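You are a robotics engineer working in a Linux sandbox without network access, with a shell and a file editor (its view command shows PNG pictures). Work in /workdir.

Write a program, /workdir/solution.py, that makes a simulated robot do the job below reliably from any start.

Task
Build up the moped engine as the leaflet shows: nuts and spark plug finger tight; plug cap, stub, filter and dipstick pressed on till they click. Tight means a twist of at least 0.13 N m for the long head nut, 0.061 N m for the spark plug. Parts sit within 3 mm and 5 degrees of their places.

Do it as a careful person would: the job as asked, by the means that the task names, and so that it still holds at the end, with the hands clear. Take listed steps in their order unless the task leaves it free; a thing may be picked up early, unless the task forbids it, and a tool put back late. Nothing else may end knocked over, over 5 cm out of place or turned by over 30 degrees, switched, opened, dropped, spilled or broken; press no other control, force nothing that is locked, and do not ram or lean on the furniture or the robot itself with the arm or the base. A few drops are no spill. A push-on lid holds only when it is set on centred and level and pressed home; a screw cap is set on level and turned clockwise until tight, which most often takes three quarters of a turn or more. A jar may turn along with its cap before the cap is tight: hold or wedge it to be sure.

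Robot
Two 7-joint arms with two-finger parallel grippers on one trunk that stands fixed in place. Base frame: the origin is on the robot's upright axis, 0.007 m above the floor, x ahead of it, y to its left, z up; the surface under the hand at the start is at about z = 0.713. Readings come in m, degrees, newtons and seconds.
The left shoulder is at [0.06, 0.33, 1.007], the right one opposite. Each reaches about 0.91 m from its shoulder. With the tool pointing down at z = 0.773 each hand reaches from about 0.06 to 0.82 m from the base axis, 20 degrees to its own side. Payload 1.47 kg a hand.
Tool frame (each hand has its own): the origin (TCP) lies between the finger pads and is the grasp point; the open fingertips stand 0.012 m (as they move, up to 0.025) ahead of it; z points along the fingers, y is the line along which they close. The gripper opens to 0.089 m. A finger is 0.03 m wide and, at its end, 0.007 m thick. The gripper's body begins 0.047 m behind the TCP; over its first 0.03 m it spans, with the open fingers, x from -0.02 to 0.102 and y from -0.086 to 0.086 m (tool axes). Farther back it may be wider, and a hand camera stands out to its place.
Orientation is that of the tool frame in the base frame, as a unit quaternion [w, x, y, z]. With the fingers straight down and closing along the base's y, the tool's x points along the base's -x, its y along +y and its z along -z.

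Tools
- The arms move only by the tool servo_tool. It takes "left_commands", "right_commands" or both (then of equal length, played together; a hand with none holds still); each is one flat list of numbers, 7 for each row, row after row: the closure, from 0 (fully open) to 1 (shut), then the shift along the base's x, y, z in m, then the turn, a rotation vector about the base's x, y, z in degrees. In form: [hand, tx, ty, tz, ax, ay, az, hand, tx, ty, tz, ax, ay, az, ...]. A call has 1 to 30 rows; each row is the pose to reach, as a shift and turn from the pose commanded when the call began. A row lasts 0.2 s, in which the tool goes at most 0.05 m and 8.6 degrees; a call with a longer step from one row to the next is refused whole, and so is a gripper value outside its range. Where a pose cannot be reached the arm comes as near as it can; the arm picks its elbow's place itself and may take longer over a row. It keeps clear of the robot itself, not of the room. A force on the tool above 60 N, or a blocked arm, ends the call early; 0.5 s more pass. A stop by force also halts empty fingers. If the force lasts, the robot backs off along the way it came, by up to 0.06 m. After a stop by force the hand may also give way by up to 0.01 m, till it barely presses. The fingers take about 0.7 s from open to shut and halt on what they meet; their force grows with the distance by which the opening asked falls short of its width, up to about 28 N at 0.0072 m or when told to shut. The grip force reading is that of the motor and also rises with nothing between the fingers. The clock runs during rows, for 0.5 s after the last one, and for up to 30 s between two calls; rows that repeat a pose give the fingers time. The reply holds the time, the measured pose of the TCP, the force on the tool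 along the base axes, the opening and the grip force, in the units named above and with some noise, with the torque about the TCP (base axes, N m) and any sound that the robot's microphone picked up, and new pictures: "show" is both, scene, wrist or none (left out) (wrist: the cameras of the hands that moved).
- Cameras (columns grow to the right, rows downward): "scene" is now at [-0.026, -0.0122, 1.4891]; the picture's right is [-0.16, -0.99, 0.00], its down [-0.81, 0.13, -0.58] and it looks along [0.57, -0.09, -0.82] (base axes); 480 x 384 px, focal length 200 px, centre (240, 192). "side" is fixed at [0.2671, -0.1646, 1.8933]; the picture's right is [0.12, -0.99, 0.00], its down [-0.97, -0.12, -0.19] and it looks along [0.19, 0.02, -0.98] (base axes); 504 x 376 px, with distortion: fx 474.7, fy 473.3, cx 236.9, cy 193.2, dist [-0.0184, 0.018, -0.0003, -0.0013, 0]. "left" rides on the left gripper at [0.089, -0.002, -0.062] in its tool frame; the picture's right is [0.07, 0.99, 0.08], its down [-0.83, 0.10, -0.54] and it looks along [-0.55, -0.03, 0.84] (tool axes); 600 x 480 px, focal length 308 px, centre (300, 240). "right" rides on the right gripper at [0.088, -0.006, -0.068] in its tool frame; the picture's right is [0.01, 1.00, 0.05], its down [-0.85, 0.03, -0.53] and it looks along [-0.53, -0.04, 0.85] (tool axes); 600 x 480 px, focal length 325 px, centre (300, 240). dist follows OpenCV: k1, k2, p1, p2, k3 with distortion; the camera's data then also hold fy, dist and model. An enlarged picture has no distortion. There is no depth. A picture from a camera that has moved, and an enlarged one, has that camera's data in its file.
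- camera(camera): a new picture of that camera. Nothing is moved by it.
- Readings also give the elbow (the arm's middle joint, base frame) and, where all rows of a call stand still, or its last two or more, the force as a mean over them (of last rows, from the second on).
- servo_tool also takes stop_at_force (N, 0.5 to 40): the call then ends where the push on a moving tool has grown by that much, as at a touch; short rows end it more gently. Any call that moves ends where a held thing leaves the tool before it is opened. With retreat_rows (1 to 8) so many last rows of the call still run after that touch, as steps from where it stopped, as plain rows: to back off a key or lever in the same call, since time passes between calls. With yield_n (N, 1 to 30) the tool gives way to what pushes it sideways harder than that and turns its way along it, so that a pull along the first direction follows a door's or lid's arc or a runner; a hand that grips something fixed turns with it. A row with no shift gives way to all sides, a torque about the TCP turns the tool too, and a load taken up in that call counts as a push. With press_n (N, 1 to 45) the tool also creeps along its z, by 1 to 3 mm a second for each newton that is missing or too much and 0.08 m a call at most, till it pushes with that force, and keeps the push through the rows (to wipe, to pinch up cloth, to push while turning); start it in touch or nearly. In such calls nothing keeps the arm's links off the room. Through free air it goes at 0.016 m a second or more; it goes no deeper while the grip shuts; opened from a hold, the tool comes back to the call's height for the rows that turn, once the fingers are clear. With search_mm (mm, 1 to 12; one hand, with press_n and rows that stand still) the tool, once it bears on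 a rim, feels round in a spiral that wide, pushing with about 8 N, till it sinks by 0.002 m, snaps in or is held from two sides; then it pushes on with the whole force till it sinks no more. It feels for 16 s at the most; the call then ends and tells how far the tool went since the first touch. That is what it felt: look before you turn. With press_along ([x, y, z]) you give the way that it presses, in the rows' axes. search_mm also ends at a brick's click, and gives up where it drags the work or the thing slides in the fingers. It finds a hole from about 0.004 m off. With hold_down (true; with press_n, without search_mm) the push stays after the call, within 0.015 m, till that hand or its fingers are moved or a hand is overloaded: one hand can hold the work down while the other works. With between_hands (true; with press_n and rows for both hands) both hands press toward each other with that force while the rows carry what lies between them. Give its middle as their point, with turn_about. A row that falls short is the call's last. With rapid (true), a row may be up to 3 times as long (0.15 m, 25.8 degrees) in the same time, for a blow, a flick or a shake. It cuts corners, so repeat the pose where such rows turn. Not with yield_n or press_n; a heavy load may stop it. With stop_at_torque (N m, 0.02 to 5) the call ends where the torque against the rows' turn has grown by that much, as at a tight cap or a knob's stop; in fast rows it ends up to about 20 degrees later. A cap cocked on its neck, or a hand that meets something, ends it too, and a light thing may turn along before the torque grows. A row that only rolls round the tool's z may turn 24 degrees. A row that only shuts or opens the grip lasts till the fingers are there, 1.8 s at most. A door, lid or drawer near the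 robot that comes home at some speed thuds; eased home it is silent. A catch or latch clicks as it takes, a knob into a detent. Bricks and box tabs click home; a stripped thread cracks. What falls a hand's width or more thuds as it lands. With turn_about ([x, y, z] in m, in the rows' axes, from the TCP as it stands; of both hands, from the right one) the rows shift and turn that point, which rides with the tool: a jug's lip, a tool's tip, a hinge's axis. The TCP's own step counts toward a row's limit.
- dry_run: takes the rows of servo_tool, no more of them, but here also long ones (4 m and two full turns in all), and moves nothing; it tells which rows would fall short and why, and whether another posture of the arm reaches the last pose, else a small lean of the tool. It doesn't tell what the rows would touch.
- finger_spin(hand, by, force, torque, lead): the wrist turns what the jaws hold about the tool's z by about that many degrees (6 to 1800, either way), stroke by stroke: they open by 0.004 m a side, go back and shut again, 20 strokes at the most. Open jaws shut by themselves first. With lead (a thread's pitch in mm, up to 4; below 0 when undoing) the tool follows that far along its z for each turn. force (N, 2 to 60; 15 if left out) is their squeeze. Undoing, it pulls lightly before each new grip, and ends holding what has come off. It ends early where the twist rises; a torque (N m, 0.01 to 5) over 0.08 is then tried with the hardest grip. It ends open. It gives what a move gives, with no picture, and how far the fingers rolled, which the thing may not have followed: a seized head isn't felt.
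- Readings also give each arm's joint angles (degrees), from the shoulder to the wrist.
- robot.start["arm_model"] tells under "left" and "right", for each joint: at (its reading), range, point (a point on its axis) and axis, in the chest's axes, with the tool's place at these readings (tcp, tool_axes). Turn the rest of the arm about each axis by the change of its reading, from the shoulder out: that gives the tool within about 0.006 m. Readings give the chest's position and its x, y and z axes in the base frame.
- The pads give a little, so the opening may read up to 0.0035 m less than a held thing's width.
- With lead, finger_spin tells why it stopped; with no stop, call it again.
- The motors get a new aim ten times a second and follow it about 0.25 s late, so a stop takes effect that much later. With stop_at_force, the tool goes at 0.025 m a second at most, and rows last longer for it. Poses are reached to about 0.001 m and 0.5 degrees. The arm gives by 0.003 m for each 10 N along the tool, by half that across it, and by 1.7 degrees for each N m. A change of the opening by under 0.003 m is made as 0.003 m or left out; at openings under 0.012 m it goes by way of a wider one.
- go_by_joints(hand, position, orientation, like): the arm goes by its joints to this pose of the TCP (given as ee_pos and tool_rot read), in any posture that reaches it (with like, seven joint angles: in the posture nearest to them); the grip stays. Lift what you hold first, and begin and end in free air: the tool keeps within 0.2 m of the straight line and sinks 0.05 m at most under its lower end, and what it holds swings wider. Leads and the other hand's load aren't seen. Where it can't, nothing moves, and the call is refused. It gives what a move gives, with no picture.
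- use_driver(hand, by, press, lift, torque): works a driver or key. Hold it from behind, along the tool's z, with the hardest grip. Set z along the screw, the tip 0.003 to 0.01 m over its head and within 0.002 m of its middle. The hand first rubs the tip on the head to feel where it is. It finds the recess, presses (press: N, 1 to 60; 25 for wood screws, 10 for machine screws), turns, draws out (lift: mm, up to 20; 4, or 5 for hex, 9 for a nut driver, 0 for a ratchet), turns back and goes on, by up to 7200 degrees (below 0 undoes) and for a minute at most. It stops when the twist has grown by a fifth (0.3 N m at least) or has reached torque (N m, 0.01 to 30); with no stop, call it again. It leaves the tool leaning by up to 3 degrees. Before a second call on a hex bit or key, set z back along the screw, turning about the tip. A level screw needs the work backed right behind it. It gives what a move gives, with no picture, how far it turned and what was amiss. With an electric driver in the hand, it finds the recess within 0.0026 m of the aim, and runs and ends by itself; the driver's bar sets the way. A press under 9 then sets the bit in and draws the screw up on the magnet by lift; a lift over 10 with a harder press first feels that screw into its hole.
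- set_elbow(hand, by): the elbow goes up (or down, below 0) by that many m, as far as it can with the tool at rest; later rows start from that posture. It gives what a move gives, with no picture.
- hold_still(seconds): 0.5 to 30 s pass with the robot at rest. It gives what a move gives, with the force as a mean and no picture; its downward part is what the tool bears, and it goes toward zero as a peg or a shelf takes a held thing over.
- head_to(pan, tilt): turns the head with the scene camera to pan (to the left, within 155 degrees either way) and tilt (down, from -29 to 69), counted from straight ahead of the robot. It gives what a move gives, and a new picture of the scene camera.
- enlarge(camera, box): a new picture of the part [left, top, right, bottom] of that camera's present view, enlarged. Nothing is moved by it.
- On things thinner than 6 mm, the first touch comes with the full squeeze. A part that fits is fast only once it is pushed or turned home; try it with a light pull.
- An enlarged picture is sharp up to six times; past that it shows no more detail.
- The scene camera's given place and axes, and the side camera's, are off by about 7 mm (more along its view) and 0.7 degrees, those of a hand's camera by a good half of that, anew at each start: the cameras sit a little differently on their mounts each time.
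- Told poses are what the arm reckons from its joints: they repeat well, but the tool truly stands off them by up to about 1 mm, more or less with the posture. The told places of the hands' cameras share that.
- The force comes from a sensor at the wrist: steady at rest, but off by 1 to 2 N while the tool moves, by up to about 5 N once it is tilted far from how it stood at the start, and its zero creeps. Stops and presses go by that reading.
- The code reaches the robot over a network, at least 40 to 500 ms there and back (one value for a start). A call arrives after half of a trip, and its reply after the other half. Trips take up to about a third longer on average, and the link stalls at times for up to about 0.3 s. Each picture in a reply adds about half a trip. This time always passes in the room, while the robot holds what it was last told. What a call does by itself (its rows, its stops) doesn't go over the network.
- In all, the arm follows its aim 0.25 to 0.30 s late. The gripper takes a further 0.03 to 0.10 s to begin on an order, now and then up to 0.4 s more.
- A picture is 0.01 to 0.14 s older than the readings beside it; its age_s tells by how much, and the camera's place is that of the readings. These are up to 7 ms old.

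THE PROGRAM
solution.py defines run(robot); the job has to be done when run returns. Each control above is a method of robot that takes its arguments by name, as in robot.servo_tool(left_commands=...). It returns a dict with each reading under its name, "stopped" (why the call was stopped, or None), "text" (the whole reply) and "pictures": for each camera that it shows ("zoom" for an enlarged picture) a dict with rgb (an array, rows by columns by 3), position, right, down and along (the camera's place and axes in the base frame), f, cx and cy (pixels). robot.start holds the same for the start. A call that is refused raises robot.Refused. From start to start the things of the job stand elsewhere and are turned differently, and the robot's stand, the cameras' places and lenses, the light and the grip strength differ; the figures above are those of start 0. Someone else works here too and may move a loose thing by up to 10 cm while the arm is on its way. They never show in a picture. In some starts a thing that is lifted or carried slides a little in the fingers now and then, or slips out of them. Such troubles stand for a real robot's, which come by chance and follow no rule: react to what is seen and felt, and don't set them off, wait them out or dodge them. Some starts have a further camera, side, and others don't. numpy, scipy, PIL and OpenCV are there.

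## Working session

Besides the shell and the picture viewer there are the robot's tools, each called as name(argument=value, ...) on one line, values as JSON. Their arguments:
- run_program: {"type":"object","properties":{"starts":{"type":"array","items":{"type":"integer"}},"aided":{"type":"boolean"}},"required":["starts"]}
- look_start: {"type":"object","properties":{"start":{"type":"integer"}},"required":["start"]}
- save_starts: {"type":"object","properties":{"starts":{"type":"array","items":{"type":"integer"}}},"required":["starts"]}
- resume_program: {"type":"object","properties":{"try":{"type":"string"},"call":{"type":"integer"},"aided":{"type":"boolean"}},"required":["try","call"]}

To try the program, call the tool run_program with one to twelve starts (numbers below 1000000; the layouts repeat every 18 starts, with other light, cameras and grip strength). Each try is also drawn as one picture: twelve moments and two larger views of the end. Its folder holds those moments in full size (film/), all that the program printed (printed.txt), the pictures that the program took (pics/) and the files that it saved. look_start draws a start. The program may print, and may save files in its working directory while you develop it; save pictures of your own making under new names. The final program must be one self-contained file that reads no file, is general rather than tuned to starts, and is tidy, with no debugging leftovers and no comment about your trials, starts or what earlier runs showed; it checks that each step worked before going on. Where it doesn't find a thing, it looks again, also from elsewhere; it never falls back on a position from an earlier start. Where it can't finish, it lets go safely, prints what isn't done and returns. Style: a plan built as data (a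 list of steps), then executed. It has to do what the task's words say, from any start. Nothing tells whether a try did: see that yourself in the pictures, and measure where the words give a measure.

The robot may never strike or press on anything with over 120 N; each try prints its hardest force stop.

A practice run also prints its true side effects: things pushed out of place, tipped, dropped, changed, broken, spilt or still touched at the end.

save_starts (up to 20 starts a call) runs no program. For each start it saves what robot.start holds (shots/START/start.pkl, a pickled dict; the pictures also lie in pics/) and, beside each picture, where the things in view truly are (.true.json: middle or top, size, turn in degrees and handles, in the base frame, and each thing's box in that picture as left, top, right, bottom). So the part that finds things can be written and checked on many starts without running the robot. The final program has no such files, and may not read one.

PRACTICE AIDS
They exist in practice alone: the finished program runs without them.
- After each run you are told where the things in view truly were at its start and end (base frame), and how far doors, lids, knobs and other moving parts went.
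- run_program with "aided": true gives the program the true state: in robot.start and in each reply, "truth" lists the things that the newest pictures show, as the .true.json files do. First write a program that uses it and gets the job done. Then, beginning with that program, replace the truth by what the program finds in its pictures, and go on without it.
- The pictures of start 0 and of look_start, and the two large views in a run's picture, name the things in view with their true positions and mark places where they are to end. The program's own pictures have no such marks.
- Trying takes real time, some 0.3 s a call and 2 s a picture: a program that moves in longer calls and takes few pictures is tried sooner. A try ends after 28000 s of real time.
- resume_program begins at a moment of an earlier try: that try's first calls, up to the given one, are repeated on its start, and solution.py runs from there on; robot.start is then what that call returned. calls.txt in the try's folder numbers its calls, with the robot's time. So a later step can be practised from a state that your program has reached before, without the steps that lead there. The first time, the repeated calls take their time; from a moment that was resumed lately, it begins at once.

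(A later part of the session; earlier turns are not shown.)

```bash
cd /workdir && cat src/30_views.py src/35_fitting.py src/40_parts.py
```

```text
# ---------------------------------------------------------------- pictures

def told_pose(picture):
    axes = np.array([picture["right"], picture["down"], picture["along"]]).T
    return pose(Rotation.from_matrix(axes).as_matrix(), picture["position"])


def sample(image, pixels):
    """Image values at (column, row) positions, whatever the layout of these."""
    flat = np.nan_to_num(pixels.reshape(-1, 2) - 0.5).clip(-9, 9999).astype(np.float32)
    padded = np.pad(flat, ((0, 1024 - len(flat) % 1024), (0, 0))).reshape(-1, 1024, 2)
    values = cv2.remap(image, padded, None, cv2.INTER_LINEAR, borderMode=cv2.BORDER_REPLICATE)
    return values.reshape(-1, *image.shape[2:])[:len(flat)].reshape(pixels.shape[:-1] + image.shape[2:])


def tones_of(colours):
    """Lightness and two colour differences, scaled so that an edge counts alike in light and shade."""
    return np.log(colours + 40) @ np.float32([[1 / 3, 1.3, 0.5], [1 / 3, -1.3, 0.5], [1 / 3, 0, -1]])


def edge_field(tones, grain=0.008):
    """Edge direction as a doubled angle, of length 1 on a clear edge and near 0 on plain ground."""
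    du, dv = (cv2.Scharr(tones, cv2.CV_32F, *order, scale=1 / 32) for order in ((1, 0), (0, 1)))
    uu, vv, uv = (cv2.transform(product, np.ones((1, 3))) for product in (du * du, dv * dv, du * dv))
    power = uu + vv + max(9 * np.median((uu + vv)[::4, ::4]), grain ** 2)
    return np.dstack([(uu - vv) / power, 2 * uv / power])


class View:
    """A picture, its camera's pose, the things that ride in front of that camera, and the bare table's tones."""

    def __init__(self, picture, camera, screens=(), ground=None):
        self.rgb, self.f, self.centre = picture["rgb"], picture["f"], np.array([picture["cx"], picture["cy"]])
        self.size = np.array(self.rgb.shape[1::-1])
        self.camera, self.screens, self.ground = camera, list(screens), ground

    @property
    def eye(self):
        return self.camera[:3, 3]

    @property
    def lens(self):
        """Takes an offset from the eye to homogeneous array indices."""
        return self.camera[:3, :3] @ [[self.f, 0, 0], [0, self.f, 0], [*self.centre - 0.5, 1]]

    def project(self, points):
        local = (points - self.eye) @ self.camera[:3, :3]
        return self.centre + self.f * local[..., :2] / np.maximum(local[..., 2:], 1e-3)

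    def rays(self, pixels):
        return unit(np.c_[(pixels - self.centre) / self.f, np.ones(len(pixels))]) @ self.camera[:3, :3].T

    def pixel_size(self, point):
        return max((point - self.eye) @ self.camera[:3, 2], 1e-3) / self.f

    def sees(self, points, screens=()):
        pixels = self.project(points)
        seen = ((pixels > 2) & (pixels < self.size - 2)).all(1)
        for group, margin in ((self.screens, 0.6 * MM), (screens, -0.4 * MM)):
            for thing in group:
                seen[seen] = ~thing.hides(points[seen], self.eye, margin)
        return seen

    def cover(self, things):
        """A picture that is 1 on these things and 0 elsewhere."""
        mask = np.zeros(self.rgb.shape[:2], np.uint8)
        for thing in things:
            for piece in thing.shape.pieces:
                corners = self.project(apply(thing.pose, piece.reshape(-1, 3))).clip(-9999, 9999)
                cv2.fillConvexPoly(mask, cv2.convexHull(corners.astype(np.int32)), 1)
        return mask

    def without_print(self, width):
        """This view with dark marks of up to that angular width wiped off bright ground."""
        rgb = cv2.morphologyEx(self.rgb, cv2.MORPH_CLOSE, np.ones((int(width * self.f) | 1,) * 2))
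        return View(dict(rgb=rgb, f=self.f, cx=self.centre[0], cy=self.centre[1]), self.camera, self.screens)

    def flatten(self, image, cells):
        """An image of this view, laid onto a flat grid of points."""
        rows, columns = np.array(cells.shape[:2]) - 1
        origin = cells[0, 0]
        frame = np.c_[(cells[0, -1] - origin) / columns, (cells[-1, 0] - origin) / rows, origin - self.eye]
        return cv2.warpPerspective(image, self.lens.T @ frame, (columns + 1, rows + 1),
                                   flags=cv2.INTER_LINEAR | cv2.WARP_INVERSE_MAP)

    @cached_property
    def smooth(self):
        return cv2.GaussianBlur(self.rgb.astype(np.float32), (0, 0), 0.8)

    @cached_property
    def grain(self):
        return max(1.0, 2 * np.median(norm(np.diff(self.smooth[::4], axis=1), axis=2)))

    @cached_property
    def edges(self):
        return edge_field(tones_of(self.smooth))

    @lru_cache(12)
    def blurred_edges(self, octaves):
        return cv2.GaussianBlur(self.edges, (0, 0), 2 ** octaves)


def track_features(views):
    """Spots that several views show: for each sighting its spot, its view and its ray in the camera."""
    sift = cv2.SIFT_create(1500, contrastThreshold=0.008, enable_precise_upscale=True)
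    pixels, looks = [], []
    for view in views:
        keys, look = sift.detectAndCompute(cv2.cvtColor(view.rgb, cv2.COLOR_RGB2GRAY), None)
        at = np.array([k.pt for k in keys]) + 0.5
        clear = view.sees(view.eye + view.rays(at))
        pixels.append(at[clear])
        looks.append(np.sqrt(look[clear] / look[clear].sum(1, keepdims=True)))
    links = []
    for i, j in itertools.combinations(range(len(views)), 2):
        pairs = cv2.BFMatcher().knnMatch(looks[i], looks[j], k=2)
        a, b, doubt = np.array([(m.queryIdx, m.trainIdx, m.distance / (n.distance + 1e-9)) for m, n in pairs]).T
        a, b = a.astype(int), b.astype(int)
        ray_a, ray_b, base = views[i].rays(pixels[i][a]), views[j].rays(pixels[j][b]), views[j].eye - views[i].eye
        across = np.cross(ray_a, ray_b)
        depths = [np.sum(np.cross(base, r) * across, 1) / (np.sum(across ** 2, 1) + 1e-9) for r in (ray_b, ray_a)]
        good = (doubt < 0.82) & (abs(unit(across) @ base) < 0.03) & (np.min(depths, 0) > 0.15)
        links += [(d, (i, m), (j, n)) for d, m, n in zip(doubt[good], a[good], b[good])]
    group = {}
    for _, a, b in sorted(links):
        one, other = group.get(a, (a,)), group.get(b, (b,))
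        if not {v for v, _ in one} & {v for v, _ in other}:
            group.update(dict.fromkeys(one + other, one + other))
    rows = np.array([(spot, v, *(pixels[v][k] - views[v].centre) / views[v].f, 1)
                     for spot, sightings in enumerate(sorted(set(group.values()))) for v, k in sightings])
    return rows[:, 0].astype(int), rows[:, 1].astype(int), unit(rows[:, 2:])


def calibrate(views):
    """The correction to a hand camera's pose under which its views agree, and the spots that they show."""
    spot, index, ray = track_features(views)
    cameras = np.array([v.camera for v in views])
    spread = np.array([4 * MM, 4 * MM, 15 * MM, 0.01, 0.01, 0.01])

    def correction(x):
        return pose(Rotation.from_rotvec(x[3:]).as_matrix(), x[:3])

    def meet(x, use):
        at = (cameras @ correction(x))[index]
        sight = np.einsum("nij,nj->ni", at[:, :3, :3], ray)
        across = (np.eye(3) - sight[:, :, None] * sight[:, None]) * (use + 1e-6)[:, None, None]
        firsts = np.flatnonzero(np.diff(spot, prepend=-1))
        spots = np.linalg.solve(np.add.reduceat(across, firsts) + 1e-15 * np.eye(3),
                                np.add.reduceat(across @ at[:, :3, 3:], firsts))[..., 0]
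        return (unit(spots[spot] - at[:, :3, 3]) - sight) * views[0].f, spots

    def cost(x, use, soft):
        miss = meet(x, use)[0][use]
        return np.r_[(miss / np.sqrt(1 + np.sum(miss ** 2, 1, keepdims=True) / soft ** 2)).ravel(), 0.3 * x / spread]

    x = np.zeros(6)
    for soft in (8, 3, 1.2, 0.7):
        use = np.ones(len(spot), bool)
        for _ in range(4):
            miss = norm(meet(x, use)[0], axis=1) * use
            use &= (miss < 2 * soft) | (miss < ndimage.maximum(miss, spot, spot))
            use &= np.bincount(spot, use)[spot] > 1
        x = least_squares(cost, x, x_scale=spread, args=(use, soft), max_nfev=30).x
    miss, spots = meet(x, use)
    sound = np.bincount(spot, use & (norm(miss, axis=1) < 0.7)) > 1
    if sound.sum() < 60:
        raise Trouble("the hand camera's pictures do not agree")
    return correction(x), spots[sound]


# ---------------------------------------------------------------- fitting shapes to pictures

Fit = namedtuple("Fit", "pose score growth")


def outline(shape, T, view, count, screens=()):
    """Points of a shape's edges that a view shows: in the base frame, in pixels, and the edges' normals there."""
    points, directions = shape.contour(apply(inv(T), view.eye), count)
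    points, directions = apply(T, points), directions @ T[:3, :3].T
    seen = view.sees(points, screens)
    points, pixels = points[seen], view.project(points[seen])
    along = unit(view.project(points + 0.1 * MM * directions[seen]) - pixels)
    return points, pixels, along[:, ::-1] * (1, -1)


def nearest_edges(view, pixels, normals, reach):
    """How far along each normal the picture has an edge (pixels), and how clear that edge is (0 to 1)."""
    step = max(0.6, reach / 12)
    offsets = np.arange(-np.ceil(reach / step) - 2, np.ceil(reach / step) + 3) * step
    across = pixels[:, None] + offsets[:, None] * normals[:, None]
    aside = np.linspace(-3, 3, 5)[:, None, None, None] * (normals[:, None, ::-1] * (1, -1))
    profile = sample(view.smooth, across + aside).mean(0)
    slope = norm(profile[:, 2:] - profile[:, :-2], axis=2) / (2 * step)
    before, here, after = slope[:, :-2], slope[:, 1:-1], slope[:, 2:]
    clarity = here ** 2 / (here ** 2 + view.grain ** 2)
    merit = clarity * here ** 0.4 * np.exp(-1.5 * (offsets[2:-2] / reach) ** 2) * ((here >= before) & (here > after))
    best = np.arange(len(pixels)), merit.argmax(1)
    vertex = (after - before)[best] / np.maximum(2 * (2 * here - before - after)[best], 1e-9)
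    return offsets[2:-2][best[1]] + step * vertex.clip(-1, 1), clarity[best] * (merit[best] > 0)


def doubled(normals):
    return np.c_[normals[:, 0] ** 2 - normals[:, 1] ** 2, 2 * normals[:, 0] * normals[:, 1]]


def agreement(view, pixels, normals):
    """For each point, how well the picture's edges run the way that the normals ask (-1 to 1)."""
    return np.sum(sample(view.edges, pixels) * doubled(normals), 1)


def likeness(shape, T, views, screens=(), count=300):
    """The share of a shape's edges that the views bear out; little counts if most of it is hidden."""
    values = np.concatenate([agreement(v, *outline(shape, T, v, count, screens)[1:]) for v in views])
    return values.sum() / max(len(values), 50 * len(views))


def refine(shape, T, views, slack, reach=2.5 * MM, screens=(), axes=np.eye(3), growth=0.0, count=300):
    """Moves a shape onto the pictures' edges. Slack is how far it may shift (mm) and turn (degrees) by the axes."""
    spread = np.r_[np.multiply(slack[:3], MM), np.radians(slack[3:]), growth]
    moved, size = np.zeros(7), 1.0
    for window in np.r_[reach, np.geomspace(reach, 0.45 * MM, 6), 0.45 * MM]:
        centre, rows, misses = apply(T, shape.middle), [np.eye(7)], [-moved]
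        for view in views:
            points, pixels, normals = outline(shape, T, view, count, screens)
            if len(points) < 3:
                continue
            span = max(window / view.pixel_size(centre), 1.8)
            miss, clarity = nearest_edges(view, pixels, normals, span)
            motions = [*axes.T[:, None], *np.cross(axes.T[:, None], points - centre), points - T[:3, 3]]
            rates = np.array([np.sum((view.project(points + 1e-5 * m) - pixels) * normals, 1) / 1e-5 for m in motions])
            noise = np.hypot(0.8, 0.25 * MM / view.pixel_size(centre))
            weight = np.sqrt(clarity / (1 + (3 * miss / span) ** 2)) / noise
            rows.append(rates.T * spread * weight[:, None])
            misses.append(miss * weight)
        step = np.linalg.lstsq(np.concatenate(rows), np.concatenate(misses), rcond=None)[0]
        moved += step
        step = step * spread
        size *= 1 + step[6]
        change = pose(Rotation.from_rotvec(axes @ step[3:6]).as_matrix(), axes @ step[:3])
        T = about(centre, change) @ T @ pose(np.eye(3) * (1 + step[6]))
    return Fit(pose(T[:3, :3] / size, T[:3, 3]), likeness(shape, T, views, screens, max(count, 300)), size)


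def search(shape, poses, offsets, views, blur, screens=(), count=90):
    """Tries each pose at each offset; returns the poses at their best offsets as fits, the likeliest first."""
    scores, counted = np.zeros((len(poses), len(offsets))), np.zeros(len(poses))
    for view in views:
        field = view.blurred_edges(np.clip(round(2 * np.log2(blur / view.pixel_size(poses[0][:3, 3]))) / 2, -1, 5))
        lens = view.lens
        moves = (offsets @ lens).T.astype(np.float32)
        for k, T in enumerate(poses):
            points, _, normals = outline(shape, T, view, count, screens)
            if len(points):
                u, v, w = (m[:, None] + p for m, p in zip(moves, ((points - view.eye) @ lens).T.astype(np.float32)))
                found = cv2.remap(field, u / w, v / w, cv2.INTER_NEAREST).reshape(len(offsets), -1)
                scores[k] += found @ doubled(normals).ravel().astype(np.float32)
                counted[k] += len(points)
    scores /= np.maximum(counted, 0.2 * count * len(views))[:, None]
    return [Fit(shift(offsets[scores[k].argmax()]) @ poses[k], scores[k].max(), 1) for k in np.argsort(-scores.max(1))]


def grid(reach, step, axes=(X, Y)):
    line = np.arange(-round(reach / step), round(reach / step) + 1) * step
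    return np.array(list(itertools.product(line, repeat=len(axes)))) @ np.array(axes)


# ---------------------------------------------------------------- the kit (mm, at its nominal size)

STUDS = [(-24, -22), (24, 22), (-24, 22), (24, -22)]
STUD_TOP, DECK, CASE_TOP = 207.5, 100, 90
INTAKE, BARE_CASE, OIL_HOLE = (86, 0), (113, 0), (140, 0)
PEGS, PEG_TOP, RIB_TOP = [(0, -69), (0, -23), (0, 23), (0, 69)], 16, 15.6


def holes(bore, radius, z):
    return [disc(bore, z, 48)] + [disc(radius, z, at=stud) for stud in STUDS]


ENGINE = dict(
    solids=[block(235, 140, 0, 4, at=(57.5, 0)), block(122, 65.3, 89, CASE_TOP, at=(95, 0)),
            block(68.4, 61.5, 85, 99), lathe((17.8, DECK), (17.8, 142.4), (17.2, 143.4)),
            *(lathe((2.7, DECK), (2.7, 192), (3, 192), (3, 206), (2, STUD_TOP), sides=16, at=s) for s in STUDS)],
    bulk=[block(202, 63, 4, 89, at=(61, 0)),
          apply(shift(0, 0, 50) @ turn(X, 90), lathe((38, -52), (38, 53), (33, 58)))],
    marks=[disc(11.9, CASE_TOP, at=INTAKE), disc(4.3, CASE_TOP, at=OIL_HOLE),
           *(disc(4.9, 6, 16, (x, y)) for x in (-48, 163) for y in (-58, 58))])

# hue: None for bare metal; period: the turn (degrees) after which it looks alike, 0 if it is round;
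# ring: radius and height of the round edge that gives it away when it stands; face: those of a circle of its hue;
# rests: the ways it may be found, as its tilt and the height of what it rests on.
Kind = namedtuple("Kind", "name hue period ring face rests drawing")

BASE_GASKET = Kind("base gasket", 175, 180, (20, 1.5), (24, 1.5), [(0, RIB_TOP), (0, 0), (0, 7)], dict(
    solids=[block(68.1, 58.1, 0, 1.5, 5.3)], marks=holes(20, 4, 1.5)))
HEAD_GASKET = Kind("copper head gasket", 43, 180, (20, 1.5), (24, 1.5), [(0, RIB_TOP), (0, 0), (0, 7)], dict(
    solids=[block(64.1, 58.1, 0, 1.5, 5.3)], marks=holes(20, 4, 1.5)))
BARREL = Kind("cylinder barrel", None, 180, (19.6, 66), (25, 66), [(0, 0)], dict(
    solids=[block(96.2, 60.1, 61, 62.9, 11.6)], bulk=[block(62, 60, 0, 66, 5.4), block(95, 59.5, 10, 61, 12)],
    marks=[*holes(19.6, 3.9, 66), slab(62.2, 60.1, 66, 5.4)]))
HEAD = Kind("cylinder head", None, 180, (7, 22), (14, 22), [(0, 0)], dict(
    solids=[block(2.3, w, 8, 32, at=(s * x, 0)) for s in (-1, 1) for x, w in ((36.5, 55), (41.5, 51), (46.5, 45.4))],
    bulk=[block(66, 60, 0, 22, 6), block(95.4, 60, 2, 5, 10)],
    marks=[*holes(7.1, 3.9, 22), slab(66.1, 60.1, 22, 6), slab(95.6, 60.1, 5, 10)]))
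WASHER = Kind("washer", 62, 0, (7.65, 4), (6, 4), [(0, 0), (0, 5), (0, PEG_TOP), (90, 0)], dict(
    solids=[lathe((7.65, 0), (7.65, 4))], marks=[disc(4.1, 4)]))
NUT = Kind("head nut", None, 60, (6.8, 22), (2, 13), [(90, 0), (0, 0), (90, 5)], dict(
    solids=[lathe((7.5, 0), (7.5, 22.1), sides=6), lathe((6.3, 21.5), (5.75, 24.6), (3.3, 26.5))],
    marks=[disc(3.3, 0)[::-1]]))
PLUG = Kind("spark plug", None, 0, (6, 59), (2, 42), [(95, 0), (0, 0), (0, 6)], dict(
    solids=[lathe((5.6, 0), (6.5, 1), (6.5, 13), (9.5, 13), (9.5, 16)), lathe((6, 24), (6, 59), (2.7, 59), (2.7, 66))],
    bulk=[lathe((10, 16), (10, 24))]))
CAP = Kind("plug cap", 24, 0, (7, 43), (4, 22), [(90, 0), (0, 0), (180, 0)], dict(
    solids=[lathe((10.2, 0), (10.2, 29.8), (7.5, 34), (7.5, 41.8), (6, 44))], marks=[disc(8, 0)[::-1]]))
DIPSTICK = Kind("dipstick", 238, 0, (10, 48), (4, 40), [(90, 0), (0, 6), (180, 0)], dict(
    solids=[lathe((2.4, 0), (3.45, 2), (3.45, 18.6), (4.75, 21.9), (4.75, 30), (10.6, 30), (10.6, 47.2), (9, 49))]))
STUB = Kind("intake stub", None, 0, (6.9, 29), (14, 19), [(0, 0), (0, 6), (40, 0), (134, 0), (90, 0), (180, 0)], dict(
    solids=[lathe((7, 0), (11.9, 4.9), (11.9, 9.6), (18, 9.6), (18, 19.4), (9.9, 19.4), (9.9, 25), (8.8, 29))],
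    marks=[disc(6.9, 29)]))
FILTER = Kind("air filter", None, 0, (21.9, 46), (10, 46), [(0, 0), (90, 0), (180, 0)], dict(
    solids=[lathe((14, 0), (14, 15.4), (21.9, 15.4), (21.9, 46))]))

DRILLED_BLOCK = Kind("drilled block", 47, 180, None, (10, 17), [(0, 0), (90, 0)], dict(solids=[block(40, 115, 0, 17)]))
CUBE = Kind("wooden cube", 47, 90, None, (13, 36), [(0, 0)], dict(solids=[block(35.5, 35.5, 0, 35.5)]))
PEG_BOARD = Kind("peg board", 47, 180, None, (10, 5), [(0, 0)], dict(
    solids=[block(32, 180, 0, 5)], bulk=[lathe((5, 5), (5, PEG_TOP), sides=12, at=peg) for peg in PEGS],
    marks=[disc(7.65, PEG_TOP + 4, at=peg) for peg in PEGS]))
GASKET_REST = Kind("gasket rest", 47, 180, None, (12, 6), [(0, 0)], dict(
    solids=[block(40, 193, 0, 6), *(block(32, 8, 6, RIB_TOP, at=(0, y)) for y in (-80, -27, 27, 80))]))

# What is on the bench, and how many of each; the plainer to see, the earlier it is looked for.
KIT = [(BARREL, 1), (BASE_GASKET, 1), (HEAD_GASKET, 1), (GASKET_REST, 1), (HEAD, 1), (FILTER, 1), (PEG_BOARD, 1),
       (WASHER, 4), (DRILLED_BLOCK, 1), (CUBE, 1), (CAP, 1), (DIPSTICK, 1), (PLUG, 1), (STUB, 1), (NUT, 4)]

LEAFLET = dict(solids=[apply(turn(Y, 25), block(3, 420, 0, 310))], bulk=[block(190, 420, 0, 3, at=(95, 0))])
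TABLE = dict(bulk=[block(700, 1200, -30, 0)], marks=[slab(700, 1200, 0)])
WALLS = dict(bulk=[block(3000, 1000, -1000, 2000, at=(0, 1095)), block(1000, 3000, -1000, 2000, at=(845, 0))])
STAND = dict(bulk=[block(400, 960, 0, 745, at=(-40, 0)), lathe((35, 0), (35, 1550), at=(-60, 0)),
                   *(lathe((62, 700), (62, 900), at=(60, y)) for y in (-330, 330))])


class Thing:
    """Something in the room: its shape and where it was last seen. A part has a kind, too."""

    def __init__(self, shape, at, kind=None):
        self.shape, self.pose, self.kind = shape, at, kind

    @property
    def middle(self):
        return apply(self.pose, self.shape.middle)

    @property
    def top(self):
        return apply(self.pose, self.shape.corners)[:, 2].max()

    @property
    def bottom(self):
        return apply(self.pose, self.shape.corners)[:, 2].min()

    @property
    def tilt(self):
        return angle(self.pose[:3, 2], Z)

    @property
    def is_flat(self):
        return self.shape.middle[2] < MM

    @property
    def is_rack(self):
        return self.kind and not self.kind.ring

    def distance(self, points):
        return self.shape.distance(apply(inv(self.pose), points))

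    def lies_in(self, other):
        """Whether its upper end is within the other thing, so that they cannot both be there."""
        return other.distance(apply(self.pose, [0.85 * self.shape.corners[:, 2].max() * Z]))[0] < 2 * MM

    def hides(self, points, eye, margin):
        back = inv(self.pose)
        return self.shape.hides(apply(back, points), apply(back, eye), margin)


def resting(shape, turned, level=0):
    """The pose of a shape that rests, so turned, at that level with its middle over the origin."""
    T = pose(turned[:3, :3]) @ shift(-shape.middle)
    return raised(T, level - Thing(shape, T).bottom)
```

```bash
cd /workdir && cat src/50_bench.py src/60_body.py
```

```text
# ---------------------------------------------------------------- finding things on the bench

SHOULDER, REACH = (0.06, 0.33), 0.81


def best(fits):
    return max(fits, key=lambda fit: fit.score)


def clearest(views, points, screens, count):
    """The views that show most of the points, and largest."""
    shares = [v.sees(points, screens).mean() ** 2 / v.pixel_size(points.mean(0)) for v in views]
    return [views[k] for k in np.argsort(shares)[::-1][:count] if shares[k] > 0]


def tinted(tones, hue, width=24):
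    """Where tones are of that hue (degrees), or without colour if there is none."""
    chroma = tones[..., 1] + 1j * tones[..., 2]
    if hue is None:
        return abs(chroma) < 0.2
    return (abs(chroma) > 0.14) & (abs(np.angle(chroma / np.exp(1j * np.radians(hue)), deg=True)) < width)


def footprint(corners):
    """A filter that answers best to a patch which has just the corners' outline."""
    half = int(abs(corners[:, :2]).max()) + 10
    patch = np.zeros((2 * half + 1,) * 2, np.float32)
    cv2.fillConvexPoly(patch, cv2.convexHull((corners[:, :2] + half).round().astype(np.int32)), 1)
    return (cv2.GaussianBlur(patch, (0, 0), 1.2) - 0.5 * cv2.GaussianBlur(patch, (0, 0), 5)) / patch.sum()


class Bench:
    """The table and what is known to stand on it."""

    def __init__(self):
        self.table = self.walls = self.engine = self.surveyed = self.leaflet = self.size = None
        self.parts, self.mounted, self.unexplored, self.shapes, self.sightings = [], [], [], {}, {}
        self.stand, self.racks, self.clicked = Thing(Shape(**STAND, size=MM), np.eye(4)), [], False

    def find_table(self, overview, views=()):
        """Finds the table, which has a wall at its back and one at its left: roughly, or finely with hand views."""
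        top = Shape(**TABLE, size=MM)
        poses = [shift(0.62, 0, self.height if views else 0.72) @ turn(Z, yaw) for yaw in np.arange(-18, 19, 1.5)]
        fit = search(top, poses, grid(0.28, 0.01), [overview], 8 * MM, count=200)[0]
        fit = refine(top, fit.pose, [overview], (20, 20, 0 if views else 8, 0, 0, 3), 25 * MM, self.things(), count=900)
        if views:
            poses = [fit.pose @ turn(Z, by) for by in np.arange(-3, 3.1, 0.3)]
            fit = search(top, poses, grid(0.04, 0.003), views, 2.5 * MM, self.things(), 300)[0]
            fit = refine(top, fit.pose, views, (5, 5, 0, 0, 0, 1), 5 * MM, self.things(), count=900)
        self.table_score = fit.score  #D
        if fit.score < 0.2:
            raise Trouble("the table is not in view")
        self.table, self.walls = Thing(top, fit.pose), Thing(Shape(**WALLS, size=MM), fit.pose)

    def keep_above(self, height):
        """Has the hands stay that far (mm) above the table, on which unknown things stand."""
        self.unexplored = [Thing(Shape(bulk=[block(700, 1200, 0, height)], size=MM), self.table.pose)]

    @property
    def height(self):
        return self.table.pose[2, 3]

    def things(self, *but):
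        return [t for t in (self.engine, self.leaflet, *self.parts) if t and t not in but]

    @property
    def fixtures(self):
        """The things that nobody moves and that cannot have been mistaken."""
        return [self.engine, self.leaflet, *self.mounted]

    def all_of(self, kind):
        return [part for part in self.parts if part.kind is kind]

    def crowding(self, group, but=()):
        """For each of the balls, the share of its room that something takes: 0 if none, from 1 on in touch."""
        flat = group.reshape(-1, 5)
        reach, gaps = flat[:, 3] + flat[:, 4], flat[:, 4].copy()
        for thing in filter(None, [self.table, self.walls, self.stand, *self.unexplored, *self.things(*but)]):
            near = np.flatnonzero(norm(flat[:, :3] - thing.middle, axis=1) < thing.shape.radius + reach)
            gaps[near] = np.minimum(gaps[near], thing.distance(flat[near, :3]) - flat[near, 3])
        return (1 - gaps / flat[:, 4]).reshape(group.shape[:-1])

    def cells(self, step):
        """A grid over the table's top."""
        x, y, _ = self.table.shape.corners.max(0)
        return apply(self.table.pose, np.mgrid[-x:x:step, -y:y:step, :1][..., 0].transpose(1, 2, 0))

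    def free_places(self, part, rest):
        """Poses in which the part rests as in the given one, turned all ways, on bare spots of the table."""
        spots = self.cells(0.06)[2:-3, 3:-1].reshape(-1, 3)
        room = np.min([thing.distance(spots) for thing in self.things(part) + self.racks], 0) - part.shape.radius
        merit = np.minimum(room, 0.06) - 0.1 * norm(spots[:, :2] - (0.45, 0), axis=1)
        return np.array([shift(spot) @ turn(Z, yaw) @ resting(part.shape, rest)
                         for spot in spots[np.argsort(-merit)[:14]] for yaw in range(0, 360, 30)])

    def lanes(self, part):
        """Ways to drag a flat part till one end juts over the front or the right edge, and how cramped they are."""
        table, start = self.table, np.r_[part.middle[:2], self.height]
        bends = apply(inv(table.pose), self.cells(0.03)[2:-3, 2:-3].reshape(-1, 3))
        bends, sides = np.tile(bends, (2, 1)), np.repeat([0, 1], len(bends))
        ends = np.where(np.eye(3)[sides], table.shape.corners.min(0) + 9 * MM, bends)
        corners = apply(table.pose, np.stack([bends, ends]))
        spots = np.r_[np.linspace(start, corners[0], 20), np.linspace(*corners, 20)]
        room = np.min([thing.distance(spots.reshape(-1, 3) + 5 * MM * Z) for thing in self.things(part)], 0)
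        cramp = 1 + (np.maximum(part.shape.radius + 8 * MM - room, 0) / (3 * MM)) ** 2
        costs = np.sum(cramp.reshape(40, -1)[1:] * norm(np.diff(spots, axis=0), axis=2), 0)
        order = np.argsort(costs)
        distinct = order[np.sort(np.unique(ends[order] // 0.06, axis=0, return_index=True)[1])[:12]]
        lanes, yaw = [], heading(part.pose[:, 0])
        for k in distinct:
            by = (heading(table.pose[:, sides[k]]) - yaw + 90) % 180 - 90
            lanes.append([shift(spots[n, k]) @ turn(Z, yaw + by * min(n / 30, 1)) for n in (0, 10, 20, 30, 39)])
        return np.array(lanes), costs[distinct]

    def ground(self, view):
        """The tones that the bare table has in a view."""
        if view.ground is None:
            cells = self.cells(0.015).reshape(-1, 3)
            bare = view.project(cells[view.sees(cells, [self.engine, self.leaflet])])
            view.ground = np.median(tones_of(sample(view.smooth, bare) if len(bare) > 9 else view.smooth[0]), 0)
        return view.ground

    def tones(self, view, colours):
        return tones_of(colours) - self.ground(view)

    def find_engine(self, views, spots):
        """Finds the engine, and by it the table's height and the size of the kit."""
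        levels = self.height + np.arange(-30, 30) * MM
        over = spots[:, 2] - levels[:, None]
        level = levels[np.argmax(np.sum(abs(over) < 2.5 * MM, 1) - np.sum(abs(over + 15 * MM) < 11 * MM, 1))]
        found = []
        for size, tile in itertools.product((0.965, 1.03), grid(0.16, 0.16)):
            centre = np.r_[apply(self.table.pose, tile)[:2], level]
            poses = [shift(centre) @ turn(Z, heading(self.table.pose[:, 0]) + yaw) for yaw in range(-110, -69, 5)]
            near = clearest(views, centre + grid(0.1, 0.05) + 0.08 * Z, (), 4)
            if near:
                found.append((search(Shape(**ENGINE, size=size * MM), poses, grid(0.08, 0.005), near, 2.5 * MM,
                                     count=150)[0], size))
        fits = []
        for fit, size in sorted(found, key=lambda f: -f[0].score)[:3]:
            near = clearest(views, apply(fit.pose, Shape(**ENGINE, size=MM).corners[::9]), (), 8)
            for reach in (6 * MM, 4 * MM, 2.5 * MM):
                fit = refine(Shape(**ENGINE, size=size * MM), fit.pose, near, (5, 5, 4, 0, 0, 3), reach, growth=0.03,
                             count=600)
                size *= fit.growth
            fits.append(fit._replace(growth=size))
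        fit = best(fits)
        if fit.score < 0.35:
            raise Trouble("the engine is not in view")
        self.size, self.surveyed = fit.growth * MM, fit.pose
        self.engine = Thing(Shape(**ENGINE, size=self.size), fit.pose)
        self.table.pose = shift(Z * (fit.pose[2, 3] - self.height)) @ self.table.pose

    def lift(self, by):
        for thing in (self.table, self.engine, self.leaflet):
            thing.pose = raised(thing.pose, by)
        self.surveyed = self.engine.pose

    def height_error(self, views):
        """How much higher than it is the engine appears in these views."""
        engine = self.engine
        near = clearest(views, apply(engine.pose, engine.shape.corners[::9]), (), 8)
        return (refine(engine.shape, engine.pose, near, (3, 3, 3, 0, 0, 1), 4 * MM, count=600).pose - engine.pose)[2, 3]

    def find_leaflet(self, overview, views):
        plain = [overview.without_print(0.03)] + [view.without_print(0.08) for view in views]
        poses = [shift(0.78, 0, self.height) @ turn(Z, yaw) for yaw in range(-20, 21, 2)]
        fits = []
        for size in np.arange(0.9, 1.12, 0.04) * MM:
            shape = Shape(**LEAFLET, size=size)
            fit = search(shape, poses, grid(0.3, 0.01), plain[:1], 7 * MM, count=200)[0]
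            near = plain[:1] + clearest(plain[1:], apply(fit.pose, grid(0.22, 0.02, [Y])), [self.engine], 6)
            fit = search(shape, [fit.pose @ turn(Z, yaw) for yaw in range(-4, 5, 2)], grid(0.05, 0.004), near, 4 * MM,
                         [self.engine], 200)[0]
            fit = refine(shape, fit.pose, near, (15, 15, 0, 0, 1, 3), 12 * MM, [self.engine], growth=0.02)
            fits.append(fit._replace(growth=size * fit.growth))
        self.leaflet = Thing(Shape(**LEAFLET, size=best(fits).growth), best(fits).pose)

    def shape(self, kind):
        if kind.name not in self.shapes:
            self.shapes[kind.name] = Shape(**kind.drawing, size=self.size)
        return self.shapes[kind.name]

    def mosaic(self, views, cells, screens):
        """The mean of the tones that the views show at the cells, leaving out the screens."""
        total, weights = 0, 0.1
        for view in views:
            free = cv2.distanceTransform(np.pad(1 - view.cover(view.screens + screens), 1), cv2.DIST_L2, 3)
            weight = view.flatten((free[1:-1, 1:-1] - 2).clip(0, 15) / 15, cells)
            weight *= (cells - view.eye) @ view.camera[:3, 2] > 0
            total += view.flatten(self.tones(view, view.smooth), cells) * weight[..., None]
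            weights += weight
        return total / weights[..., None]

    def hints(self, kind, rest, views, screens):
        """Places that suggest such a thing, the best first: by its ring if it stands, else as a patch."""
        shape, step = self.shape(kind), 1.5 * MM
        ringed = kind.ring and rest[2, 2] > 0.999
        cells = self.cells(step) + Z * apply(rest, self.size * kind.ring[1] * Z if ringed else shape.middle)
        tones = self.mosaic(views, cells, screens)
        if ringed:
            v, u = np.mgrid[-20:21, -20:21]
            ring = np.exp(-(np.hypot(u, v) - self.size * kind.ring[0] / step) ** 2 + 2j * np.arctan2(v, u))
            field = edge_field(tones, 0.06) / abs(ring).sum()
            lure = cv2.filter2D(field[..., 0], -1, ring.real) + cv2.filter2D(field[..., 1], -1, ring.imag)
        else:
            lure = tinted(tones, kind.hue).astype(np.float32)
            if kind.hue is None:
                brush = cv2.getStructuringElement(cv2.MORPH_ELLIPSE, (15, 15))
                light, dark = (cv2.morphologyEx(sign * tones[..., 0], cv2.MORPH_TOPHAT, brush) for sign in (1, -1))
                lure = np.maximum(light, 0.5 * dark) * (0.3 + 0.7 * lure)
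            stamps = [footprint(apply(turn(Z, yaw) @ rest, shape.corners) / step) for yaw in range(0, 180, 12)]
            lure = np.max([cv2.filter2D(np.pad(lure[4:-4, 4:-4], 4), -1, stamp) for stamp in stamps], 0)
        for thing in screens:
            margin = 12 * MM if thing is self.leaflet else 3 * MM
            near = norm(cells - thing.middle, axis=2) < thing.shape.radius + margin
            lure[near] *= thing.distance(cells[near]) > margin
        peaks = (lure == ndimage.maximum_filter(lure, int(min(1.6 * shape.radius, 0.05) / step))) & (lure > 0.01)
        peaks &= np.hypot(cells[..., 0] - SHOULDER[0], abs(cells[..., 1]) - SHOULDER[1]) < REACH
        peaks[-16:] = peaks[:, -16:] = False
        return cells[peaks][np.argsort(-lure[peaks])]

    def by_colour(self, kind, fit, views, screens):
        """The fit, marked down if little of the thing's face has the colour that it should have."""
        face = apply(fit.pose, self.size * disc(*kind.face, 12))
        tones = np.vstack([self.tones(v, sample(v.smooth, v.project(face[v.sees(face, screens)]))) for v in views])
        lit = tones[:, 0] + 0.6 * norm(tones[:, 1:], axis=1) > -0.4
        return fit._replace(score=fit.score * min(1, 2 * np.sum(lit & tinted(tones, kind.hue)) / max(len(tones), 1)))

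    def recognise(self, kind, place, views, rests, reach, screens, slack):
        """The best fit of such a thing within reach of a place, resting in one of these ways and turned any way."""
        shape, fits = self.shape(kind), []
        step = np.clip(shape.radius / 25, 1.2 * MM, 2.4 * MM)
        for rest in rests:
            yaws = np.arange(0, 360 if abs(rest[2, 2]) < 0.999 else kind.period + 1e-3, min(0.3 / shape.radius, 12))
            poses = [shift(*place[:2], self.height) @ turn(Z, yaw) @ rest for yaw in yaws]
            fits += search(shape, poses, grid(reach, step), views[:4], 0.7 * step, screens, 70)[:4]
        fits = [refine(shape, fit.pose, views, slack, 2 * step, screens, count=120)
                for fit in sorted(fits, key=lambda fit: -fit.score)[:3 + len(rests)]]
        return best(self.by_colour(kind, fit, views, screens) for fit in fits)

    def find(self, kind, views, count, known):
        """Fits of things of that kind, apart from the known things, the likeliest first."""
        shape, fits = self.shape(kind), []
        for tilt, support in kind.rests:
            if sum(fit.score > 0.4 for fit in fits) >= count:
                break
            rest = resting(shape, turn(Y, tilt), support * MM)
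            reach = 4 * MM if kind.ring and not tilt else min(shape.radius / 2, 25 * MM)
            taken = [thing for thing in known if not (support and thing.is_rack)]
            for place in self.hints(kind, rest, views, taken)[:2 * count + 6]:
                near = clearest(views, place + grid(shape.radius, shape.radius), known, 6)
                if near:
                    fit = self.recognise(kind, place, near, [rest], reach, known, (3, 3, 1, 0, 0, 8))
                    fit.pose[2, 3] = self.height + rest[2, 3]
                    if not any(map(Thing(shape, fit.pose, kind).lies_in, known)):
                        fits.append(fit)
        apart = []
        for fit in sorted(fits, key=lambda fit: -fit.score):
            if all(shape.distance(apply(inv(other.pose) @ fit.pose, [shape.middle]))[0] > 4 * MM for other in apart):
                apart.append(fit)
        return apart

    def find_kit(self, views):
        """Finds the things on the table: the washers by the board that they are on, the gasket rest by its load."""
        self.parts = []
        for kind, count in KIT:
            if kind is WASHER:
                poses = [board.pose @ shift(np.multiply((*peg, PEG_TOP), self.size))
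                         for board in self.all_of(PEG_BOARD) for peg in PEGS]
            elif kind is GASKET_REST:
                load = [part.middle[:2] for part in self.parts if part.is_flat and part.bottom > self.height + 0.01]
                poses = [shift(*(a + b) / 2, self.height) @ turn(Z, heading(a - b) + 90)
                         for a, b in itertools.combinations(load, 2)]
            else:
                poses = [fit.pose for fit in self.find(kind, views, count, self.things())[:count] if fit.score > 0.24]
            self.parts += [Thing(self.shape(kind), T, kind) for T in poses]
        self.racks = [part for part in self.parts if part.is_rack]

    def confirm(self, part):
        """Takes in a part that was seen from close by, and forgets the loose things that were thought to be there."""
        others = [other for other in self.parts if other is not part]
        self.parts = [part] + [other for other in others if other in self.mounted or not part.lies_in(other)]

    def sight_engine(self, view, hand):
        """Corrects the place of the engine, with all that is on it, to where that hand last saw it from above."""
        drawing = {key: list(group) for key, group in ENGINE.items()}
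        for part in self.mounted:
            inside = inv(self.engine.pose) @ part.pose
            for key, group in part.kind.drawing.items():
                drawing[key] += [apply(inside, solid * self.size) / self.size for solid in group]
        shape, screens = Shape(**drawing, size=self.size), self.things(self.engine, *self.mounted)
        sight = view.rays(view.size[None] / 2)[0]
        axes = Rotation.align_vectors(sight, Z)[0].as_matrix()
        fit = search(shape, [self.surveyed], grid(4 * MM, 0.5 * MM, axes.T[:2]), [view], 0.5 * MM, screens, 2000)[0]
        fit = refine(shape, fit.pose, [view], (1, 1, 0.3, 0, 0, 0), MM, screens, axes, count=4000)
        note("engine", Thing(shape, self.surveyed), fit, [view], screens=screens)  #D
        if fit.score > 0.3 and angle(sight, -Z) < 68:
            self.sightings[hand] = fit.pose
        change = self.sightings.get(hand, self.surveyed) @ inv(self.engine.pose)
        for thing in (self.engine, *self.mounted):
            thing.pose = change @ thing.pose


# ---------------------------------------------------------------- the robot's body

FULL_GAP = 88.7 * MM
HALF_FINGER = 15 * MM


def fingertip(gap):
    """How far the fingertips stand ahead of the TCP at this opening."""
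    return np.sqrt(0.055 ** 2 - (gap / 2 - 0.0089) ** 2) - 0.0308


def finger_boxes(gap):
    """Both fingers as boxes in the tool frame: low corner, high corner and the room that each should have (mm)."""
    g, t = gap / 2 / MM, fingertip(gap) / MM
    one = [((-15, g, t - 9), (15, g + 7, t), 4), ((-15, g, t - 42), (15, g + 13, t - 9), 5),
           ((-15, g, t - 54), (15, g + 26, t - 42), 7), ((-10, g, -95), (10, 0.8 * g + 52, t - 54), 10)]
    return one + [((a[0], -b[1], a[2]), (b[0], -a[1], b[2]), room) for a, b, room in one]


PALM_BOXES = [((-20, -52, -90), (20, 52, -47), 10), ((-38, -55, -150), (38, 55, -77), 12),
              ((-52, -25, -125), (-25, 25, -85), 12)]


def balls(low, high, room, finest=12):
    """A box as balls along its surface: rows of centre, radius and the room that it should have (m)."""
    low, high = np.array(low, float), np.array(high, float)
    radius = min((high - low).min() / 2, finest)
    counts = np.ceil((high - low - 2 * radius) / (1.5 * radius + 2) - 1e-6).astype(int) + 1
    index = np.indices(counts).reshape(3, -1).T
    index = index[((index == 0) | (index == counts - 1)).any(1)]
    centres = low + radius + index / np.maximum(counts - 1, 1) * (high - low - 2 * radius)
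    return np.c_[centres, np.tile((radius, room), (len(centres), 1))] * MM


@lru_cache
def hand_balls(gap, eye):
    stalk = np.c_[np.linspace((30 * MM, 0, -115 * MM), eye, 8), np.tile((8 * MM, 12 * MM), (8, 1))]
    return np.concatenate([*(balls(*box, finest=box[2] - 2) for box in finger_boxes(gap)),
                           *(balls(*box) for box in PALM_BOXES), stalk, [[*eye, 21 * MM, 12 * MM]]])


@lru_cache
def finger_shape(gap):
    return Shape(bulk=[block(b[0] - a[0], b[1] - a[1], a[2], b[2], at=((a[0] + b[0]) / 2, (a[1] + b[1]) / 2))
                       for a, b, _ in finger_boxes(gap) + PALM_BOXES[:1]], size=MM)


def carried(poses, group):
    """A group of balls at each of the poses."""
    moved = np.tile(group, (len(poses), 1, 1))
    moved[..., :3] = group[:, :3] @ poses[:, :3, :3].transpose(0, 2, 1) + poses[:, None, :3, 3]
    return moved


class Chain:
    """An arm's kinematics, worked out for many sets of joint angles at once."""

    # Balls round the links: the joint that each is counted from, its offsets along joint axes, and its radius (mm).
    LINKS = [(0, {2: 80, 1: 60}, 60), (0, {2: 160, 1: 15}, 62), (0, {2: 230}, 58), (3, {}, 58), (3, {3: -65}, 58),
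             (4, {4: -320, 3: -65}, 55), (4, {4: -260, 3: -40}, 55), (4, {4: -200, 3: -15}, 55),
             (4, {4: -140, 5: -20}, 55), (4, {4: -80, 5: -70}, 48), (4, {5: -65}, 55), (4, {}, 55),
             (6, {6: -90}, 52), (6, {6: -30}, 58)]

    # The elbow's angle at which the hand comes to the shoulder.
    FOLDED = 165

    def __init__(self, model, chest):
        self.at = np.array(model["at"])
        self.low, self.high = np.array(model["range"]).T
        self.high[3] = min(self.high[3], self.FOLDED)
        self.points, self.axes = apply(chest, model["point"]), unit(model["axis"]) @ chest[:3, :3].T
        self.tool = chest @ pose(Rotation.from_matrix(np.transpose(model["tool_axes"])).as_matrix(), model["tcp"])
        self.shoulder, self.sense = self.points[0], np.sign(self.axes[0, 2])

    def forward(self, joints):
        """The tool's poses, and the joints' points and axes."""
        T = np.tile(np.eye(4), (len(joints), 1, 1))
        points, axes = [], []
        for point, axis, by in zip(self.points, self.axes, np.radians(joints - self.at).T[:, :, None, None]):
            points.append(T[:, :3, :3] @ point + T[:, :3, 3])
            axes.append(T[:, :3, :3] @ axis)
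            cross = np.cross(np.eye(3), axis)
            T[:, :3, :3] = T[:, :3, :3] @ (np.eye(3) + np.sin(by) * cross + (1 - np.cos(by)) * (cross @ cross))
            T[:, :3, 3] = points[-1] - T[:, :3, :3] @ point
        return T @ self.tool, np.stack(points, 1), np.stack(axes, 1)

    def rates(self, joints):
        T, points, axes = self.forward(joints)
        return T, np.concatenate([np.cross(axes, T[:, None, :3, 3] - points), 0.25 * axes], 2)

    def solve(self, targets, joints, swivel=1.0, rounds=30):
        """Joint angles near the given ones that reach the targets, and whether they do."""
        joints, busy = np.array(joints, float), np.arange(len(joints))
        for _ in range(rounds):
            T, rates = self.rates(joints[busy])
            error = np.c_[targets[busy, :3, 3] - T[:, :3, 3], 0.25 * np.radians(turn_between(T, targets[busy]))]
            rates[:, 2] *= swivel
            step = rates @ np.linalg.solve(rates.transpose(0, 2, 1) @ rates + 1e-4 * np.eye(6), error[..., None])
            step = np.degrees(step[..., 0])
            joints[busy] += step / np.maximum(1, abs(step[:, :6]).max(1, keepdims=True) / 20)
            joints[:, :6] = joints.clip(self.low + 4, self.high - 4)[:, :6]
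            busy = busy[norm(error, axis=1) > 0.3 * MM]
            if not len(busy):
                break
        return joints, ~np.isin(np.arange(len(joints)), busy)

    def postures(self, targets):
        """Ways to reach the targets: for each the number of its target, and its joint angles."""
        wrists = targets[:, :3, 3] - 0.25 * targets[:, :3, 2] - self.shoulder
        seeds = np.array([(k, self.sense * heading(wrist) - swivel, 10, swivel, 100, roll, bend, 0)
                          for k, wrist in enumerate(wrists) if norm(wrist) < 0.73
                          for swivel in (0, -22, 22, -50, 50)
                          for roll, bend in ((0, 70), (0, -30), (-100, 60), (100, 60))]).reshape(-1, 8)
        index = seeds[:, 0].astype(int)
        if not len(index):
            return index, seeds[:, 1:]
        joints, reached = self.solve(targets[index], seeds[:, 1:], swivel=0)
        joints[:, 6] = (joints[:, 6] + 180) % 360 - 180
        index, joints = index[reached], joints[reached]
        distinct = np.unique(np.c_[index, joints // 15], axis=0, return_index=True)[1]
        return index[distinct], joints[distinct]

    def strain(self, joints):
        """0 for an easy posture, 1 where a joint is at its end or the arm can hardly move some way."""
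        slack = np.minimum(joints - self.low, self.high - joints).min(1)
        agility = np.linalg.svd(self.rates(joints)[1], compute_uv=False)[:, -1]
        return np.maximum(1 - slack / 20, 1 - agility / 0.1).clip(0)

    def links(self, joints):
        _, points, axes = self.forward(joints)
        links = np.zeros((len(joints), len(self.LINKS), 5))
        for k, (joint, offsets, radius) in enumerate(self.LINKS):
            links[:, k, :3] = points[:, joint] + sum(self.sense * by * MM * axes[:, a] for a, by in offsets.items())
            links[:, k, 3:] = radius * MM, 60 * MM
        return links
```

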